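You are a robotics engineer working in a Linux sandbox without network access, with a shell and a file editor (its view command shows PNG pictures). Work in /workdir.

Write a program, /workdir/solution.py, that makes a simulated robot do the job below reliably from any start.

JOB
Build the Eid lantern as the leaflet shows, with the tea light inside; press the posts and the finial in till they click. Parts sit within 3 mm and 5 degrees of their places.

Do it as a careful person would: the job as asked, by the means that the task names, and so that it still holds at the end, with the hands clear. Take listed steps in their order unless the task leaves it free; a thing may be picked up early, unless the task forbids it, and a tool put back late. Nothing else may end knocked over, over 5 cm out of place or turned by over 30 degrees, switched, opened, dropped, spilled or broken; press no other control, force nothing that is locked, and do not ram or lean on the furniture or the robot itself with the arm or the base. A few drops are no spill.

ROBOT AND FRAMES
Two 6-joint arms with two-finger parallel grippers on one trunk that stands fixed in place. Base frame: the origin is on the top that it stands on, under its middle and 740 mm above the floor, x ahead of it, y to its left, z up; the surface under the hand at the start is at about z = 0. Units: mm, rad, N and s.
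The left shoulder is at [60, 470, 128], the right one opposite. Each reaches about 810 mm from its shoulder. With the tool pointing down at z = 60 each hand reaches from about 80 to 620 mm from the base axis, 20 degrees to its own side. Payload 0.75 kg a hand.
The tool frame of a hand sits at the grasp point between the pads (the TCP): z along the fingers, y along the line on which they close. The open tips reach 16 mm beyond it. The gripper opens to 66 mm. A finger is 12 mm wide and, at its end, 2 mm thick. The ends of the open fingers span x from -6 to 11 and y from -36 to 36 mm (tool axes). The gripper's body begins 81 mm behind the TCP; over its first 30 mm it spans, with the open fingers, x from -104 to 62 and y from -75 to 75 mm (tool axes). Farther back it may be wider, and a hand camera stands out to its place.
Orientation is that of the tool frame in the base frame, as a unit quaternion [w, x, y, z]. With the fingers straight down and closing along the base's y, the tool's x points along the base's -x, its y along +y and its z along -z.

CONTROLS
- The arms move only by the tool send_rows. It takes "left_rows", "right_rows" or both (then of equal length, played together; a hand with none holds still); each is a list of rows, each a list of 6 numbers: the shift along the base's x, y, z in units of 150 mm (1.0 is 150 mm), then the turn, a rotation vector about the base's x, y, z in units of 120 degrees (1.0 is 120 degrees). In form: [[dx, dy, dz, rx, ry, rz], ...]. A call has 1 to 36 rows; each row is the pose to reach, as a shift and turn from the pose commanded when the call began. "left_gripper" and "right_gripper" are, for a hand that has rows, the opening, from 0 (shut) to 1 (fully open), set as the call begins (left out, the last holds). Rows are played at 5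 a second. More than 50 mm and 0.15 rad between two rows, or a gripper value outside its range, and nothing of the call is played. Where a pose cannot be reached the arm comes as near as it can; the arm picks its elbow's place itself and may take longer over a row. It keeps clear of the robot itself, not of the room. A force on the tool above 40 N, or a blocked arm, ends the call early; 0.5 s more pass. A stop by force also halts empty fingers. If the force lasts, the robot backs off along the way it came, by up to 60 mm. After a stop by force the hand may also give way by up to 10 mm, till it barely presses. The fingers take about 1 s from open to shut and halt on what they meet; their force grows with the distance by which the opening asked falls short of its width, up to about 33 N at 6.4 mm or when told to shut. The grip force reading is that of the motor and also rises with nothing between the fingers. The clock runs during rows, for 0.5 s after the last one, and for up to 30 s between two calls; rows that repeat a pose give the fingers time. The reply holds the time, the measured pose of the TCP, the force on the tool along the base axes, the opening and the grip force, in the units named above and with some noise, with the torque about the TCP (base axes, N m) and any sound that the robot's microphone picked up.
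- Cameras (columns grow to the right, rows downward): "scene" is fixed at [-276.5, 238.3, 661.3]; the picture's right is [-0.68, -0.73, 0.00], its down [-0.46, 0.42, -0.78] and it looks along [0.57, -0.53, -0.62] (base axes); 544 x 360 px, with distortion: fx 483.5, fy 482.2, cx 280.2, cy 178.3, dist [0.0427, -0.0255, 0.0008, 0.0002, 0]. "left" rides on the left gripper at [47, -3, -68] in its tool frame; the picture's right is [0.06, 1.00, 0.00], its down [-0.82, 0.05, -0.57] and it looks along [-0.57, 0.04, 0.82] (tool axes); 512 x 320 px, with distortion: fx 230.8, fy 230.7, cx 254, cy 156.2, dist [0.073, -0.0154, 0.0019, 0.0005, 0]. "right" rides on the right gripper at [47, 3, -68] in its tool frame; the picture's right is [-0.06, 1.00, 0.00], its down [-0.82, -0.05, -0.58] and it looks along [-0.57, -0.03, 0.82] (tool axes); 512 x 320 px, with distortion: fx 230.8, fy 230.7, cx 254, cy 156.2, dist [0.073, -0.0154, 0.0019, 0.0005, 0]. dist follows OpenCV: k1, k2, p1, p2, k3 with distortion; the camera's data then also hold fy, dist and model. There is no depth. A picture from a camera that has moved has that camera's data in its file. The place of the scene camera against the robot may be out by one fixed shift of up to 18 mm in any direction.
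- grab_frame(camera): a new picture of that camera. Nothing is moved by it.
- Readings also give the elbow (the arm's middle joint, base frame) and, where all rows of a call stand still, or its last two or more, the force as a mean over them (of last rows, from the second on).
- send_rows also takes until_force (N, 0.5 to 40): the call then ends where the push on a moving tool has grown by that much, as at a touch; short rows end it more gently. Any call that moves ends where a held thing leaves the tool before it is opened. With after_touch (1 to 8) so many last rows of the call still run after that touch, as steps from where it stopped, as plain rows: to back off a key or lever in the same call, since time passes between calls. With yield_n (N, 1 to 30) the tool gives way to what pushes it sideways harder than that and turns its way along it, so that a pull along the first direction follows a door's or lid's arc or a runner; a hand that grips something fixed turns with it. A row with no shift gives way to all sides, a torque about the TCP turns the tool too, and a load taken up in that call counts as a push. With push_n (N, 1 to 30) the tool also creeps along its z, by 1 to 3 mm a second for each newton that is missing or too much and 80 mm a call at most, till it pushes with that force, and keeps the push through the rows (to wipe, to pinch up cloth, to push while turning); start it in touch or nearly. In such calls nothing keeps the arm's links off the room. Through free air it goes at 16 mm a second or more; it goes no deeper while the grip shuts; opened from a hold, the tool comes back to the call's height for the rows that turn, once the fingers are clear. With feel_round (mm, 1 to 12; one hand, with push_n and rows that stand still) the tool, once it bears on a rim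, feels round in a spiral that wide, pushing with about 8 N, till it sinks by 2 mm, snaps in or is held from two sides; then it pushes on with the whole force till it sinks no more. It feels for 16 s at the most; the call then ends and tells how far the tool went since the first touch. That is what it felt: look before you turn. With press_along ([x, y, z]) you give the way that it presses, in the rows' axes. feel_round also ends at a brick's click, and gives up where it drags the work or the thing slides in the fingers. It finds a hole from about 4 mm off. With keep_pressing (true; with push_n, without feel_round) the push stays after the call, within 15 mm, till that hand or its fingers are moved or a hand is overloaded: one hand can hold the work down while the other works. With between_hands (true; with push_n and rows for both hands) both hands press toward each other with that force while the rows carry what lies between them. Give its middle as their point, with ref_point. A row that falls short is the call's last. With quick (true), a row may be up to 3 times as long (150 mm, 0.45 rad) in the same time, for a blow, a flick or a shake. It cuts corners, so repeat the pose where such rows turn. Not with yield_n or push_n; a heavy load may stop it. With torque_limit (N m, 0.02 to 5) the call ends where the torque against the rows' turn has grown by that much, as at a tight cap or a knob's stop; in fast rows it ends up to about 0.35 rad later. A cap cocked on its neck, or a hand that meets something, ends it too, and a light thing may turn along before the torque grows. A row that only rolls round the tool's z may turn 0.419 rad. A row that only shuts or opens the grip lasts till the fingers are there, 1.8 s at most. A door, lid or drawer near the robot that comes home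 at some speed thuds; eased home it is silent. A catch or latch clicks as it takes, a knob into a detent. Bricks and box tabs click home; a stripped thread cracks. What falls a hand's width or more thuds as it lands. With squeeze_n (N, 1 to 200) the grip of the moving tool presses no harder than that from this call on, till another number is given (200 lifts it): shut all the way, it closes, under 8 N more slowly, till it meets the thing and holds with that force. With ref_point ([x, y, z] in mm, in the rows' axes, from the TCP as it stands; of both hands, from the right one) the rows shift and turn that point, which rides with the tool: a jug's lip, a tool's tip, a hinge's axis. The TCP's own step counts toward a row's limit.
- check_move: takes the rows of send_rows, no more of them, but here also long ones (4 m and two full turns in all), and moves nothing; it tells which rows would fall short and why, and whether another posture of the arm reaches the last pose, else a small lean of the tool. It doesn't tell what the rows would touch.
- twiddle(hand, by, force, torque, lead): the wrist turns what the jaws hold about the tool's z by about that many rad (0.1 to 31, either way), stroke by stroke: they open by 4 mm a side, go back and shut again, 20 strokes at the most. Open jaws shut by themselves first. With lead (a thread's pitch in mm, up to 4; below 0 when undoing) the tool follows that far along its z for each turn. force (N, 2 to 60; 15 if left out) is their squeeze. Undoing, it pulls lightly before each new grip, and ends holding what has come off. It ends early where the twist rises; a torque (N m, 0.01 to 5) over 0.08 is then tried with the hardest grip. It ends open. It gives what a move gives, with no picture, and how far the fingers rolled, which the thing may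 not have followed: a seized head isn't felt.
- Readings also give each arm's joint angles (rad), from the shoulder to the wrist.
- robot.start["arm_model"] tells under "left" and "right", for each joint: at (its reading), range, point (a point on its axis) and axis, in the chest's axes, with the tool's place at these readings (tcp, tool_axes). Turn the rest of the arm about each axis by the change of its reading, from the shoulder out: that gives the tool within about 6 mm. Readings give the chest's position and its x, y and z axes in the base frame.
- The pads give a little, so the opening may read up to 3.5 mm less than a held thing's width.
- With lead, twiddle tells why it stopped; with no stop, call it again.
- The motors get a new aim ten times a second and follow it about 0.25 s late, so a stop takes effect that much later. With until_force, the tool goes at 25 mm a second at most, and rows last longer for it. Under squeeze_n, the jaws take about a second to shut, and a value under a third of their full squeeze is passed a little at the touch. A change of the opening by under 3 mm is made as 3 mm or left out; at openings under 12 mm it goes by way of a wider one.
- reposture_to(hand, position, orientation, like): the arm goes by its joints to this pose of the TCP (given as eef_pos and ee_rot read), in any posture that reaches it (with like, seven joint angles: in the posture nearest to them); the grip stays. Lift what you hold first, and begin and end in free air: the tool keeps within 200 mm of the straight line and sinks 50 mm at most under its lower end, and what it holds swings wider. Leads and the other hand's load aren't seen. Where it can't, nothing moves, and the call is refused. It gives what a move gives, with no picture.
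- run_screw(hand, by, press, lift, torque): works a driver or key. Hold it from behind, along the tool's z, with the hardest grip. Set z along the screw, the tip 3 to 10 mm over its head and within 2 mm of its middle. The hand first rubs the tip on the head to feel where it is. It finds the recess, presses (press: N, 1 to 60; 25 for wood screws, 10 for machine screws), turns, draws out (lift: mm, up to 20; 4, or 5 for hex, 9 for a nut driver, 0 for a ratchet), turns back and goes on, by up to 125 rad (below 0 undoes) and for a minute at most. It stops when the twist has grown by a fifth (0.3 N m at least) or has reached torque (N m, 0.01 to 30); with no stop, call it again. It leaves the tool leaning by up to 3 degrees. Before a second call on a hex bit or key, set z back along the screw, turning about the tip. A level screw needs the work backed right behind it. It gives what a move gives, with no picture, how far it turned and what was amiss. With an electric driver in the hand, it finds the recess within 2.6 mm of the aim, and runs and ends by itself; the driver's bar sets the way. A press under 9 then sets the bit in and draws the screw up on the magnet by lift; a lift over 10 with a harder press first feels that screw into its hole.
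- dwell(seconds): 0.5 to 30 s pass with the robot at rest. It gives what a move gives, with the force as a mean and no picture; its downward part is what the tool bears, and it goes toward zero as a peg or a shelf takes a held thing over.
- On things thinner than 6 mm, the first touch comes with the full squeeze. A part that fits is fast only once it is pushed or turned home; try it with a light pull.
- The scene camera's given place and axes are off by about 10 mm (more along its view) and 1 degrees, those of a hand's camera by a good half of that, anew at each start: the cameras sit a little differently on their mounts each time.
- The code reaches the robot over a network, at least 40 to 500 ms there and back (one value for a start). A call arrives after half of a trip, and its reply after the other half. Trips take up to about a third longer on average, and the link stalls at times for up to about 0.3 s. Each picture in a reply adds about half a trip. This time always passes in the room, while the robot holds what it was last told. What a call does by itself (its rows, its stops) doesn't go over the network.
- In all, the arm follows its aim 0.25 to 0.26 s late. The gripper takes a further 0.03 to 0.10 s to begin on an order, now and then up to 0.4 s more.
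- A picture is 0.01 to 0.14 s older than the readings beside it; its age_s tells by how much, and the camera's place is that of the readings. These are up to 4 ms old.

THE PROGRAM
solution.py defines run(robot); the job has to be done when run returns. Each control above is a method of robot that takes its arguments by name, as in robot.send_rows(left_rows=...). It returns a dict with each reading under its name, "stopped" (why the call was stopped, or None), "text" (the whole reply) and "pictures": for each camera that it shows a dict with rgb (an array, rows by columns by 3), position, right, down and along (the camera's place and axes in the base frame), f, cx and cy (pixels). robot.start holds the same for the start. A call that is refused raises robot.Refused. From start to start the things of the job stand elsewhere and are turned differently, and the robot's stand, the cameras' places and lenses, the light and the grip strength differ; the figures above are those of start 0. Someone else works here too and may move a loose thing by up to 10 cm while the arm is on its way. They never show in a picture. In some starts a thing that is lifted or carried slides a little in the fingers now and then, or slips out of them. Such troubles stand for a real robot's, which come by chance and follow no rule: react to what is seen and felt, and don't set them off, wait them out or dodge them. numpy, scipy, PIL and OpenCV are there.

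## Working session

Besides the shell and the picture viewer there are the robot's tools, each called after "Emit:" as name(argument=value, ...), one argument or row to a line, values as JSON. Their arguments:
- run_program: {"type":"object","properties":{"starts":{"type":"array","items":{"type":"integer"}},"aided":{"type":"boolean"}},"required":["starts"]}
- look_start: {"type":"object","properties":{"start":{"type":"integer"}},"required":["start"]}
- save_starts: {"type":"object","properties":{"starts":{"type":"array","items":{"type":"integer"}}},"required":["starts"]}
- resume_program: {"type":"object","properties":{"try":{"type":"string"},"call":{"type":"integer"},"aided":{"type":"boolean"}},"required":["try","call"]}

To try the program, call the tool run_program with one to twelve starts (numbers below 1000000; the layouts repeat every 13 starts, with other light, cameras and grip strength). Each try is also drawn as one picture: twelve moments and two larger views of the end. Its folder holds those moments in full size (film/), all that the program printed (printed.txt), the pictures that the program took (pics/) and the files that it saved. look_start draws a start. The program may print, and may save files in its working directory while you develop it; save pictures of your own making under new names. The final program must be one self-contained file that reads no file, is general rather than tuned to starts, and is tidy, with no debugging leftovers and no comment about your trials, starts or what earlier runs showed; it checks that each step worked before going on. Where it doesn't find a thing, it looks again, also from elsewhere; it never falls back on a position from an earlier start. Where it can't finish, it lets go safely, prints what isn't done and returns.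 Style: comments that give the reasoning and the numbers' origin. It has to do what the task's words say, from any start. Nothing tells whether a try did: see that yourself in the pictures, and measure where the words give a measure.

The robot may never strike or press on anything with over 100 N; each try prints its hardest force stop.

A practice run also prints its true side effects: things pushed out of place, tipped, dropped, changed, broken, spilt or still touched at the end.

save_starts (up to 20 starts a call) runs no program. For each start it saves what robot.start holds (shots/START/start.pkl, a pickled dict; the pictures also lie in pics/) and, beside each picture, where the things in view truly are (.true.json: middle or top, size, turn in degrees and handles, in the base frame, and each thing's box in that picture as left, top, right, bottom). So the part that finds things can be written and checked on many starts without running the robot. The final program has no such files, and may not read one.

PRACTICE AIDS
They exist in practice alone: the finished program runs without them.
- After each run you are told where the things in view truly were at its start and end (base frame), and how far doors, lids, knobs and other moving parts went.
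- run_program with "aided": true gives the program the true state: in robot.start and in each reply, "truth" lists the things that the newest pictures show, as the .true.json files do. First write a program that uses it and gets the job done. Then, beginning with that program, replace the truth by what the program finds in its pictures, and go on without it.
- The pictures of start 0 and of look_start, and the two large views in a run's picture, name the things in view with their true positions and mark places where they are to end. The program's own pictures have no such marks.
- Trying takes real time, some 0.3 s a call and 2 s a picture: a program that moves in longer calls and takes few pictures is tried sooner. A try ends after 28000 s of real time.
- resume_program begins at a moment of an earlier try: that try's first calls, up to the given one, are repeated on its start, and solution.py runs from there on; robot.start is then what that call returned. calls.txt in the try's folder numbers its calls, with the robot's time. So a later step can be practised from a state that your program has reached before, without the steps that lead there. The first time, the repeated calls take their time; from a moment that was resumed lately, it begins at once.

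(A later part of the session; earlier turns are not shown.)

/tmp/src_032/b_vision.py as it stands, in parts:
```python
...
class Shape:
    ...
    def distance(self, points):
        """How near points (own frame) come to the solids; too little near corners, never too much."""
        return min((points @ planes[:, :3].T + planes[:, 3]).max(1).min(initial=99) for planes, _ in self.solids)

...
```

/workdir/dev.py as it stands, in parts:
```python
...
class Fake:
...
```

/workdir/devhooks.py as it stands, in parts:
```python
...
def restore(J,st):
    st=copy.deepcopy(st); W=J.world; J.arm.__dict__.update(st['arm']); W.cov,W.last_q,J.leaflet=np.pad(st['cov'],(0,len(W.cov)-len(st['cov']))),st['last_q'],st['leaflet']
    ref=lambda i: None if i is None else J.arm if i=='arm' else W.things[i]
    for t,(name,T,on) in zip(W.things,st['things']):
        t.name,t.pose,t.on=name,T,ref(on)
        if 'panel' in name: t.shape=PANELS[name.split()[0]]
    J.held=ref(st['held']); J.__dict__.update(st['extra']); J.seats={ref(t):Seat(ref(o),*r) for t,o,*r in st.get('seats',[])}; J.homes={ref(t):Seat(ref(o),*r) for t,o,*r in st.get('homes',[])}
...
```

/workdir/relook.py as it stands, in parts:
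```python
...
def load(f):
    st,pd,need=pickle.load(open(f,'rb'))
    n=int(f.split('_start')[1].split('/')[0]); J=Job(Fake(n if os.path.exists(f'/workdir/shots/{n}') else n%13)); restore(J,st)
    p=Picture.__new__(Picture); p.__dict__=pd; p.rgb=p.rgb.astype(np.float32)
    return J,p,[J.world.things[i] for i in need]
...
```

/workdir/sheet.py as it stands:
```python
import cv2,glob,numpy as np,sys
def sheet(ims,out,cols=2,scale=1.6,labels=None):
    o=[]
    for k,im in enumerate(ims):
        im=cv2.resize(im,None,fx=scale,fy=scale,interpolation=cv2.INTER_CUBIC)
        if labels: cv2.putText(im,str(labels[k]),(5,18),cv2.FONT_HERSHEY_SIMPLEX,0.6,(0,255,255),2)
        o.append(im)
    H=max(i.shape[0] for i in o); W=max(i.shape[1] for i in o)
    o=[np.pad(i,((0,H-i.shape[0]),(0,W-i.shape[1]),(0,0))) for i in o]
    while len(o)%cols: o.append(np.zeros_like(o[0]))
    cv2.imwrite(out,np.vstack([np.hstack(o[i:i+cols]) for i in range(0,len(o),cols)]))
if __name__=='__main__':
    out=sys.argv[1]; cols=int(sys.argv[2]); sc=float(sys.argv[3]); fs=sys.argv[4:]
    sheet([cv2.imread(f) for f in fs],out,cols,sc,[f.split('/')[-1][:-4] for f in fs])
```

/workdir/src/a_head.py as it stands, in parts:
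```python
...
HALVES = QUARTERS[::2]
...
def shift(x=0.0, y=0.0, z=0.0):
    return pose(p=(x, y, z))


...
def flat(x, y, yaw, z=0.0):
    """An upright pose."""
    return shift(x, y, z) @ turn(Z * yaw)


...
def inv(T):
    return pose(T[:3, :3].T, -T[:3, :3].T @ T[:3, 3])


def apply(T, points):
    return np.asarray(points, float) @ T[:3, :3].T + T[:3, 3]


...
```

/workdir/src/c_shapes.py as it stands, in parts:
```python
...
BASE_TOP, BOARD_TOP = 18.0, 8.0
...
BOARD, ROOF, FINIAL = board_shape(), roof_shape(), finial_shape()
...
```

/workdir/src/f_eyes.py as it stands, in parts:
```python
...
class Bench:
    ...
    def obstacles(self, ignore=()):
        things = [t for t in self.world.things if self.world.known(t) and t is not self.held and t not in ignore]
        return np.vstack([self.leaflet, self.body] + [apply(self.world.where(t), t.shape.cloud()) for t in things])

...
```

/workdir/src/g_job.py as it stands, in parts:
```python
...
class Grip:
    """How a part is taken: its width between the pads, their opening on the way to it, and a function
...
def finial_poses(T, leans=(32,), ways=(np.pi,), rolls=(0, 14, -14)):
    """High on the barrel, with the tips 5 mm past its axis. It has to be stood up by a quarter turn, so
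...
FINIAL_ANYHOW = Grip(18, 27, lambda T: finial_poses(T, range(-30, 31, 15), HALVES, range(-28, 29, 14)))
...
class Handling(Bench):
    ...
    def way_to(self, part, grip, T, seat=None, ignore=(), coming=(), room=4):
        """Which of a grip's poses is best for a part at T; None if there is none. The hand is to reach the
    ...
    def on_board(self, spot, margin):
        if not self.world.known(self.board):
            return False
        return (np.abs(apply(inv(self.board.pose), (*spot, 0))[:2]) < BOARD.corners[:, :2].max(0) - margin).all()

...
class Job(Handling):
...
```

```bash
cd /workdir && sed -n '/checkpoint 11/,$p' runs/033_start25/log.txt | cut -c1-165 | head -64
```

```text
== checkpoint 11 call 367 t 510.1
368  516.6 travel   tool [ 160.  -176.2   82.2] F [0.5 0.8 0.1] o27.1  
369   look finial 0.78/65 s3.2   -> tool [ 159.4 -174.4   81.9]
370  518.6 straight tool [ 171.4 -170.6   35.3] F [0.  1.  1.9] o27.1  
371   look finial 0.69/121 s3.3   -> tool [ 172.4 -170.9   35.4]
372  519.8 straight tool [ 171.  -167.6   25.3] F [0.3 0.8 0.2] o27.1  
373  520.7 inch     tool [ 175.6 -167.    21.8] F [-0.2 -0.2  1.5] o27.1  
374  521.7 inch     tool [ 174.8 -167.2   18.7] F [0.8 0.3 1.7] o26.9  
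375  522.7 inch     tool [ 174.7 -167.2   18.7] F [ 0.4 -2.1 10.8] o26.9  
376  523.9 relax    tool [ 174.6 -170.1   20.8] F [-1.2 -1.6  0.2] o27.1  
377  525.6 grip     tool [ 175.1 -169.5   20.8] F [ 0.  -1.7 -0.1] o16.3  
378  527.4 straight held [21.27 98.62 30.22] [84.55 36.26 26.52] F [-0.4 -1.  -1.5] o16.3  
379  536.0 travel   held [  2.41  -2.71 209.4 ] [ 0.85 -0.42  0.22] F [-3.8 -2.  -1.7] o16.3  
380   !! SLIDE finial [-1.08  0.04  1.32  0.74 -0.04 -2.8 ]
380   look roof 0.95/204 finial 0.74/111 s3.0  grip [ 1.34 -0.25 -1.83  3.06  0.83 -0.18] -> held [  3.22  -1.63 209.86] [0.11 0.14 4.82]
381  538.2 straight held [  2.96  -3.08 193.73] [ 0.58 -0.13  0.5 ] F [3.1 1.9 0.6] o16.3  
382   look roof 0.96/209 finial 0.72/110 s1.7  grip [ 0.12 -0.02 -0.24  0.47  0.06 -0.14] -> held [  3.58  -3.08 193.98] [ 0.58 -0.15  0.88]
383  540.0 inch     held [  2.1   -2.78 191.99] [ 0.55 -0.12  0.56] F [ 2.5  1.6 -0.8] o16.3  
384  541.0 inch     held [  4.35  -2.46 189.33] [ 0.93 -0.08  0.18] F [ 2.6  1.6 -0.3] o16.3  
385  542.0 inch     held [  2.55  -1.02 187.33] [ 0.54 -0.15  0.5 ] F [ 3.2  2.2 -0.1] o16.3  
386  542.9 inch     held [  2.22  -0.53 185.23] [ 0.63 -0.04  0.46] F [3.7 1.8 0.2] o16.3  
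387  543.9 inch     held [  1.2    0.1  183.21] [ 0.6  -0.02  0.73] F [ 2.7  1.5 -0.2] o16.3  
388  544.9 inch     held [  0.92   0.32 181.53] [0.59 0.04 0.59] F [2.4 1.7 1.1] o16.3  
389  545.9 inch     held [  0.8    0.18 179.  ] [0.83 0.04 0.61] F [1.7 1.2 0.7] o16.3  
390  546.8 inch     held [  1.02   0.42 177.89] [0.84 0.09 0.47] F [ 2.8  1.4 -0.2] o16.3  
391  547.8 inch     held [  0.56   0.67 176.29] [0.98 0.15 0.59] F [2.5 1.8 0.6] o16.3  
392  549.2 push     held [  0.86   0.32 175.93] [ 1.24 -0.18  0.49] F [-4.9 -3.9  4.8] o16.3  
393   look roof 0.97/242 finial 0.71/111 s1.4  grip [ 0.3   0.05 -0.72  0.48 -0.31 -0.15] -> held [  0.74   0.01 176.97] [ 1.39 -0.34  0.98]
394  551.5 push     held [  1.67  -0.74 176.57] [ 1.61 -0.65  1.03] F [-5.6 -6.  13.5] o16.3  
395  552.9 push     held [  2.62  -1.3  176.78] [ 2.02 -0.98  1.18] F [-8.3 -8.  19. ] o16.3  
396  554.3 push     held [  3.3   -2.11 176.47] [ 2.39 -1.11  0.98] F [-7.9 -9.  24.2] o16.3  
397  555.6 push     held [  4.65  -2.97 176.51] [ 2.77 -1.24  0.52] F [ -8.5 -10.2  30. ] o16.3  
398  557.0 push     held [  5.85  -3.45 176.74] [ 3.21 -1.17  0.23] F [ -9.6 -11.6  34.5] o16.3  
399  559.8 relax    held [  6.76  -4.56 179.4 ] [ 3.73 -1.52  0.36] F [-2.3 -1.3 -1.4] o16.3  
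400  561.4 grip     held [  6.99  -5.04 179.89] [ 3.74 -1.52  0.35] F [-1.5 -1.  -1. ] o36.3  
401  562.3 straight held [  8.61  -7.91 186.77] [ 4.3  -1.7   0.34] F [ 0.   0.4 -1.4] o36.3  
402  564.5 grip     held [  8.25  -8.84 188.8 ] [ 4.41 -1.56  0.11] F [ 1.1 -0.3 -0.4] o0.0  
403  565.9 push     held [  7.93 -11.72 168.68] [ 4.92 -2.81 -0.5 ] F [-1.8 -1.6  0.2] o0.0  
404  567.3 push     held [  9.43 -19.45 153.05] [ 6.4  -4.42 -1.45] F [-2.9 -1.7 -0.1] o0.0  
405  568.6 push     held [ 11.41 -29.04 133.45] [ 8.49 -5.94 -2.67] F [-1.3 -0.8  0.2] o0.0  
406  570.0 push     held [ 12.93 -42.73 120.87] [10.96 -6.5  -4.73] F [ 3.4 -1.8 15.4] o0.0  
407  571.4 push     held [ 14.28 -51.03 114.81] [12.72 -6.92 -5.86] F [-1.9 -5.1 26.6] o0.0  
408  574.2 relax    held [ 14.1  -52.71 117.74] [13.24 -7.22 -5.64] F [-2.2 -0.8 -1.1] o0.0  
409  576.1 grip     held [ 14.1  -52.71 118.34] [13.24 -7.23 -5.65] F [-2.  -1.  -0.9] o36.1  
410  577.1 straight held [ 14.59 -56.04 124.33] [13.73 -7.71 -5.77] F [-0.2 -0.2 -1.4] o36.1  
411  579.1 grip     held [ 14.38 -55.87 125.72] [13.73 -7.72 -5.78] F [-0.1 -0.1 -1.4] o0.0  
412  580.5 push     held [ 13.15 -58.54 106.99] [14.22 -8.5  -6.02] F [-2.1 -1.3  0.1] o0.0  
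413  581.8 push     held [ 11.32 -64.95  91.9 ] [ 15.28 -10.08  -6.48] F [-1.9 -1.2  0.3] o0.0  
414  583.2 push     held [ 10.3  -73.88  73.53] [ 17.07 -11.43  -6.93] F [-0.5 -0.4  0.8] o0.0  
415  584.6 push     held [  8.47 -82.16  53.24] [ 18.59 -13.03  -7.13] F [-1.3 -0.4  2. ] o0.0  
416  586.0 push     held [  7.71 -92.1   30.53] [ 21.22 -14.56  -7.37] F [-1.6  0.1  4.3] o0.0  
417  588.8 relax    held [  7.25 -93.93  33.72] [ 21.32 -15.02  -7.21] F [-1.1 -1.   0. ] o0.0  
418  590.9 grip     held [  7.62 -94.    34.09] [ 21.33 -14.92  -7.27] F [ 0.1 -0.  -0.6] o36.1  
419  591.9 straight held [  8.27 -96.27  42.09] [ 21.46 -15.09  -7.3 ] F [-0.4  1.8 -1.3] o36.1  
420  593.9 grip     held [  8.39 -96.85  42.56] [ 21.61 -15.09  -7.29] F [-0.1 -0.4 -1.3] o0.0  
421  595.0 relax    held [  7.71 -95.09  36.92] [ 21.44 -15.21  -7.3 ] F [-1.8 -1.2  1. ] o0.0  
422  597.2 grip     held [  6.87 -96.13  38.74] [ 21.69 -15.44  -7.22] F [-0.9 -0.6 -0.6] o36.1  
423  599.0 rise     tool [ 394.6 -201.   124.6] F [ 0.2 -0.1 -1.3] o36.1  
   !! Trouble the finial does not click
   !! Trouble the hand finds no way to take the finial
   !! Trouble the hand finds no way to take the finial
Traceback (most recent call last):
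  File "solution.py", line 1799, in do
    if step(part):
```

```bash
cd /workdir && cat relook.py | head -30; python3 sheet.py /tmp/s.png 3 0.5 runs/033_start25/fit_{371,382,393}.jpg runs/033_start30/fit_{37[0-9],38[0-9]}.jpg; sed -n '/checkpoint 11/,$p' runs/033_start30/log.txt | cut -c1-165 | head -42
```

```text
from dev import *
import os
_c=os.getcwd(); os.chdir('/workdir/tmp'); exec(open('/workdir/devhooks.py').read().split("@hook(Arm,'send')")[0]); 
_h=open('/workdir/devhooks.py').read(); exec(_h[_h.index('def overlay'):_h.index("@hook(World,'fit')")]); os.chdir(_c)
def load(f):
    st,pd,need=pickle.load(open(f,'rb'))
    n=int(f.split('_start')[1].split('/')[0]); J=Job(Fake(n if os.path.exists(f'/workdir/shots/{n}') else n%13)); restore(J,st)
    p=Picture.__new__(Picture); p.__dict__=pd; p.rgb=p.rgb.astype(np.float32)
    return J,p,[J.world.things[i] for i in need]
if __name__=='__main__':
    ims=[]; x0,y0,x1,y1,sc=map(int,sys.argv[1].split(','))
    for f in sys.argv[2:]:
        J,p,need=load(f); fit=J.world.fit(p,J.with_load(*need))
        print(f[-7:-4],' '.join('%s %.2f/%d'%(t.name[:6],fit.shares[t],fit.counts[t]) for t in fit.shares if fit.counts[t]),'s%.1f'%fit.surprise)
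        ims.append(overlay(fit,p,sc)[y0*sc:y1*sc,x0*sc:x1*sc])
    sheet(ims,'/workdir/tmp/s.png',min(len(ims),max(1,1600//((x1-x0)*sc))),1)
== checkpoint 11 call 354 t 520.9
355  529.8 travel   tool [ 248.  -568.9   77.7] F [ 0.1 -0.5  0.2] o27.0  
356   look finial 0.86/65 s1.1   -> tool [ 248.  -568.7   77.5]
357  532.0 straight tool [ 245.  -568.3   34.9] F [0.9 0.8 0.7] o27.0  
358   look finial 0.76/113 s3.4   -> tool [ 244.9 -568.1   34.7]
359  533.3 straight tool [ 246.  -568.2   23.9] F [ 0.  -0.2  2.1] o27.0  
360  534.4 inch     tool [ 244.8 -567.7   20. ] F [0.6 0.7 1. ] o27.0  
361  535.5 inch     tool [ 245.2 -568.3   16.5] F [-0.5  0.3  1.3] o27.0  
362  536.5 inch     tool [ 245.  -568.5   16. ] F [2.8 2.7 7.8] o27.2  
363  537.6 inch     tool [ 245.1 -568.7   16.1] F [ 1.4  2.4 13.1] o27.2  
364  538.9 relax    tool [ 243.5 -568.2   17.3] F [-1.8  0.8 -1. ] o27.0  
365  540.7 grip     tool [ 244.  -568.1   17.5] F [-1.6 -0.1 -0.1] o16.4  
366  542.6 straight held [-370.26   40.34   28.74] [ 74.45 -58.96 -29.62] F [-1.1 -0.2 -2. ] o16.4  
367  552.8 travel   held [  0.65   0.34 204.42] [ 0.9  -1.05  0.57] F [ 1.3 -0.8  1.6] o16.4  
368   look roof 0.94/182 finial 0.71/111 s1.8  grip [-0.05 -0.35 -0.53  1.95  1.06 -0.95] -> held [  0.13  -0.55 205.35] [-0.08 -0.82  2.56]
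369  555.4 straight held [ -0.64  -1.93 188.25] [ 0.37 -0.94  0.44] F [ 4.   1.5 -0.3] o16.4  
370   look roof 0.95/203 finial 0.71/109 s2.2  grip [ 0.11  0.03 -0.19  0.18  0.05 -0.12] -> held [ -0.59  -2.02 188.18] [ 0.43 -0.85  0.58]
371  557.5 inch     held [  0.21  -2.11 186.44] [ 0.62 -0.86  0.35] F [ 3.   1.2 -0.4] o16.4  
372  558.5 inch     held [  1.18  -1.4  185.64] [ 0.62 -0.86  0.36] F [ 3.1  1.4 -0.5] o16.4  
373  559.6 inch     held [  0.83  -0.99 185.25] [ 0.61 -0.9   0.51] F [ 1.8  1.8 -0.3] o16.4  
374  560.7 inch     held [  0.2   -0.25 184.39] [ 0.51 -0.88  0.53] F [ 2.9  0.2 -0.1] o16.4  
375  561.8 inch     held [  0.16  -0.04 182.48] [ 0.61 -0.89  0.53] F [2.1 1.4 0.9] o16.4  
376  562.9 inch     held [ -0.33   0.08 181.29] [ 0.62 -0.79  0.49] F [ 1.7  1.2 -0.1] o16.4  
377  563.9 inch     held [ -0.68  -0.17 180.27] [ 0.89 -0.73  0.69] F [ 0.7  0.5 -0.5] o16.4  
378  565.0 inch     held [ -0.3   -0.59 179.53] [ 1.09 -0.46  0.54] F [0.5 0.5 2.1] o16.4  
379  566.5 push     held [ -0.07  -1.58 173.88] [ 2.17 -1.85  0.29] F [-2.1 -0.6  1.7] o16.4  
380   look roof 0.96/266 finial 0.64/112 s2.5  grip [ 0.13 -0.03 -0.48  0.32 -0.6  -0.16] -> held [ -0.28  -0.12 173.84] [ 2.75 -2.05  1.15]
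381  569.3 push     held [  0.28  -0.17 171.88] [ 3.33 -2.7   0.98] F [-2.5 -4.1 16.4] o16.4  
382  570.8 push     held [  0.8   -0.53 171.72] [ 3.93 -2.92  0.52] F [-4.1 -6.4 23.3] o16.4  
383  572.3 push     held [  1.52  -1.08 171.59] [ 4.89 -3.11 -0.  ] F [-5.  -7.9 28.4] o16.4  
384  573.8 push     held [  2.19  -1.72 171.5 ] [ 5.73 -3.43 -0.31] F [-5.8 -8.8 32.4] o16.4  
385  575.2 push     held [  3.05  -2.4  171.36] [ 6.74 -3.64 -1.12] F [-5.6 -9.5 36.6] o16.4  
386  578.1 relax    held [  2.78  -2.5  172.39] [ 6.91 -4.2  -1.36] F [-2.  -1.3  4.3] o16.4  
387  579.8 grip     held [  2.1   -3.46 170.7 ] [ 7.49 -4.46 -1.41] F [ 0.2 -0.2  0.9] o36.4  
388  580.8 straight held [  1.07  -5.08 172.13] [ 7.79 -5.78 -1.54] F [-0.8  0.4 -1.4] o36.4  
389  582.9 grip     held [  1.84  -5.01 173.08] [ 7.93 -5.6  -1.66] F [ 0.3  0.1 -0.3] o16.4  
390  584.4 push     held [  2.19  -4.18 170.  ] [ 8.42 -4.9  -1.67] F [-2.2 -3.8 16.8] o16.4  
391  585.8 push     held [  2.62  -4.61 169.8 ] [ 9.36 -5.23 -1.99] F [-3.9 -4.2 21.2] o16.4  
392  587.3 push     held [  3.15  -4.64 169.45] [10.07 -5.41 -2.1 ] F [-4.7 -6.  25.4] o16.4  heard: snap
393  590.2 relax    held [  2.91  -4.65 170.56] [10.51 -5.91 -2.15] F [-2.4 -0.8  2.4] o16.4  heard: pop
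394  592.0 grip     held [  1.99  -5.44 169.64] [10.69 -6.36 -2.18] F [-1.4 -0.9  0.2] o36.4  
395  593.1 straight held [  0.28  -7.65 171.84] [11.24 -7.47 -2.34] F [ 0.  -1.1 -1.4] o36.4  
```

View /tmp/s.png

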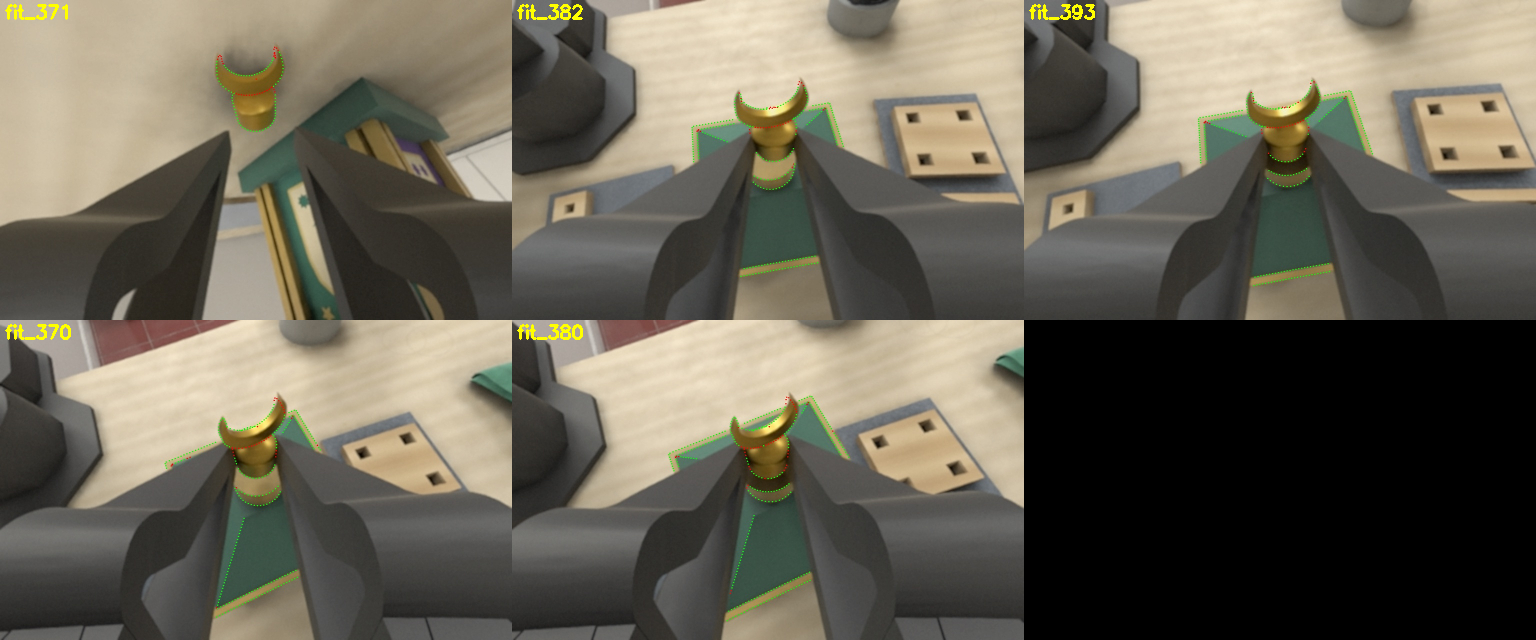

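```bash
cd /workdir && grep -l "MOVED crescent" runs/*/log.txt; tail -22 runs/033_start22/log.txt | head -10 | cut -c1-150; ls runs/033_start22/look_* | tail -2; python3 sheet.py /tmp/s.png 2 1.3 $(ls runs/033_start22/pics/*_right.png | tail -1) $(ls runs/033_start22/film/* | tail -1); head -20 dev.py
```

```text
runs/029_start15/log.txt
    raise troubles[0]
  File "solution.py", line 1799, in do
    if step(part):
       ~~~~^^^^^^
  File "solution.py", line 1838, in <lambda>
    setattr(cls,name,lambda s,*a,**k:f(old,s,*a,**k))
                                     ~^^^^^^^^^^^^^^
  File "solution.py", line 1917, in _
    ok=old(s,F); v=six(inv(s.seats[F].pose)@F.pose)*[1,1,1,57.3,57.3,57.3]; log('  finial seen',v); print('finial seen yaw %.1f'%v[5]); return ok
  File "solution.py", line 1769, in set_finial
runs/033_start22/look_327.pkl
runs/033_start22/look_329.pkl
import glob, pickle, sys, json
for f in sorted(glob.glob('/workdir/src/*.py')):
    exec(compile(open(f).read(), f, 'exec'))
np.set_printoptions(precision=2, suppress=True, linewidth=200)
from sheet import sheet
def qmat(q): return Rotation.from_quat([q[1],q[2],q[3],q[0]]).as_matrix()
def draw(fit, pic, scale=3, crop=None, gamma=0.75):
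    im=(255*np.clip(pic.rgb/255,0,1)**gamma).astype(np.uint8)[:,:,::-1]
    im=cv2.resize(im,None,fx=scale,fy=scale,interpolation=cv2.INTER_CUBIC)
    for i,m in fit.marks.items():
        if m.picture is not pic or not len(m.points): continue
        T=fit.items[i][2]
        g,w=m.choose(T,1.5); uv=pic.project(apply(T,m.points))
        for p,ww in zip(uv,w):
            c=tuple(int(v) for v in ((p+0.5)*scale-0.5)*16)
            cv2.circle(im,c,16,(0,255,0) if ww>0.15 else (0,0,255),-1,cv2.LINE_AA,4)
    if crop is not None:
        x0,y0,x1,y1=[int(c*scale) for c in crop]; im=im[y0:y1,x0:x1]
    return im
def resid(fit):
```

View /tmp/s.png

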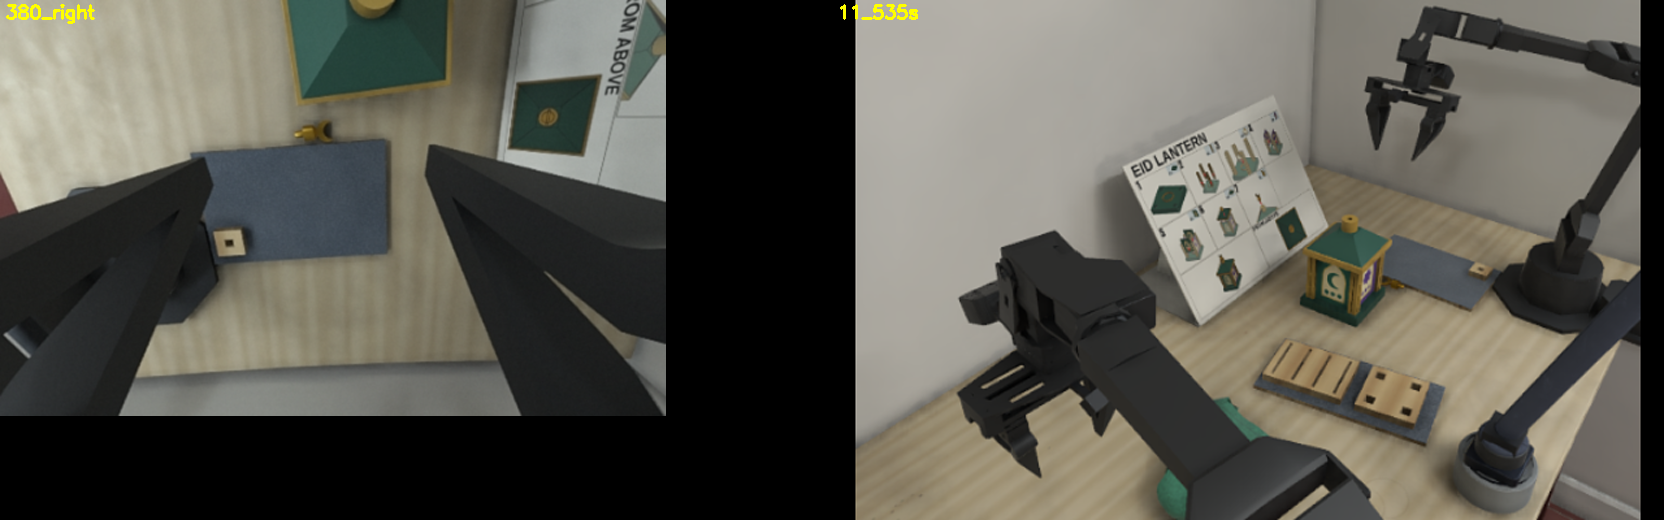

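```bash
cd /workdir && sed -n '/^class Fake/,/^$/p' dev.py | head -20; cat > mc.py <<'EOF'
from relook import *
import time
def job(f):
    n=int(f.split('_start')[1].split('/')[0]); J=Job(Fake(n%13)); restore(J,pickle.load(open(f,'rb'))); return J
CPS=['runs/030_start13','runs/030_start14','runs/030_start17','runs/030_start18','runs/030_start19','runs/030_start20','runs/033_start21','runs/033_start22','runs/033_start23','runs/033_start24','runs/033_start25']
def samples(J,n,rng):
    obs=J.obstacles([J.finial]); out=[]
    while len(out)<n:
        p=rng.uniform(-170,170,2); d=np.linalg.norm(np.maximum(abs(p)-57,0))
        if d<9 or d>110: continue
        xy=apply(J.base.pose,(*p,0))[:2]
        z=BOARD_TOP if J.on_board(xy,0) else 0
        if len(J.leaflet):
            foot=J.leaflet[J.leaflet[:,2]==0]
            if xy[0]>np.interp(xy[1],foot[:,1],foot[:,0],np.inf,np.inf)-10: continue
        T=flat(*xy,rng.uniform(0,6.28),z)@shift(x=-8)@FINIAL.rest
        o=obs[obs[:,2]>z+1]
        if FINIAL.distance(apply(inv(T),o))<1.0: continue
        if (np.linalg.norm(o[:,:2]-xy,axis=1)<6).any(): continue
        out.append((d,T))
    return out
if __name__=='__main__':
    rng=np.random.default_rng(0); R=[]
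    WIDE=Grip(18,26,lambda T: finial_poses(T,range(-40,41,10),HALVES,range(-42,43,7)))
    for c in CPS:
        J=job('/workdir/'+c+'/cp_11.pkl'); F=J.finial
        for d,T in samples(J,25,rng):
            F.pose=T; t=time.time()
            a=J.way_to(F,FINIAL_ANYHOW,T,room=-1) is not None
            b=a or J.way_to(F,WIDE,T,room=-1) is not None
            R.append((d,a,b,time.time()-t))
    R=np.array(R)
    for lo,hi in ((9,25),(25,45),(45,70),(70,110)):
        m=(R[:,0]>=lo)&(R[:,0]<hi); print(lo,hi,m.sum(),R[m,1:].mean(0))
EOF
time python3 mc.py
```

```text
class Fake:
    def __init__(s,n): s.start=pickle.load(open(f'/workdir/shots/{n}/start.pkl','rb'))
def survey_data(n):
    f=sorted(glob.glob(f'/workdir/runs/01[23]_start{n}/out.pkl'))[-1]
    return pickle.load(open(f,'rb'))
def setup(n,D=None):
    D=survey_data(n) if D is None else D
    R=Arm(Fake(n),'right')
    R.gains=table_gains([d['data']['rgb'] for d in D[:5]])
    P=[]
    for d in D:
        class G:
            def grab_frame(s,camera): return {'pictures':{'right':d['data']}}
        R.robot=G(); R.read=d['read']; R.q=d['q']; R.opening=d['opening']
        P.append(R.look())
    R.mount,share=find_mount(P[:2],R.nominal_mount)
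    tr={}
    for d in D:
        for t in d['truth']: tr[(t['name'],tuple(t['centre']))]=t
    return R,P,list(tr.values()),share
9 25 33 [0.3  0.61 0.82]
25 45 43 [0.72 0.81 0.4 ]
45 70 79 [0.78 0.86 0.34]
70 110 120 [0.94 0.95 0.16]
real	1m35.600s
user	1m34.927s
sys	0m0.605s
```

```bash
cd /workdir && grep -B6 -A8 "MOVED crescent" runs/029_start15/log.txt | cut -c1-140; python3 - <<'EOF'
import json,glob
for f in glob.glob('/workdir/shots/2/pics/*scene*.true.json'):
    d=json.load(open(f)); d=d if isinstance(d,list) else d.get('things',d)
    print([ (t['name'],t['centre'],t['yaw']) for t in d if 'finial' in t['name']])
EOF
```

```text
304  423.8 relax    held [ -0.43  -0.26 112.31] [0.08 0.49 0.75] F [-0.5 -0.4 -0.6] o43.9  
305  425.5 rise     tool [ 329.4 -206.   216.2] F [ 1.   0.1 -2.2] o43.9  
306  427.4 travel   tool [ 205.8 -184.2  217.6] F [1.2 2.  1.4] o43.9  
307   look base 1.00/4 post 1.00/31 post 1.00/14 green  0.70/23 roof 0.95/295 s0.8   -> tool [ 205.9 -184.1  217.4]
  seated roof [ 0.01 -0.35  0.3   0.07  0.28  0.73]
== checkpoint 11 call 307 t 427.4
!! MOVED crescent finial [ 169. -261.    9.] -> [  93. -309.    9.] yaw 149.0 tilt 91
308  433.5 travel   tool [ 175.5 -261.9   76.7] F [0.8 0.2 1.9] o26.9  
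309   look finial 0.00/77 s0.7 MISSING ['finial', 'finial']  -> tool [ 175.  -262.5   77.1]
309   !! SEARCH finial
310  436.3 rise     tool [ 174.8 -261.2  198.9] F [ 0.1  0.3 -1.7] o26.9  
311  439.9 travel   tool [ 149.3 -220.4  280.3] F [ 0.   0.5 -2.1] o66.0  
313  445.0 travel   tool [ 220.1 -329.9  289.5] F [0.8 2.1 0.7] o66.0  
314   look finial 0.92/73 s1.0   -> tool [ 219.6 -329.7  289.5]
   found finial [  92.46 -321.48    8.09   27.35  111.28  104.98]
[('crescent finial', [151.0, -272.0, 9.0], 148.0)]
```

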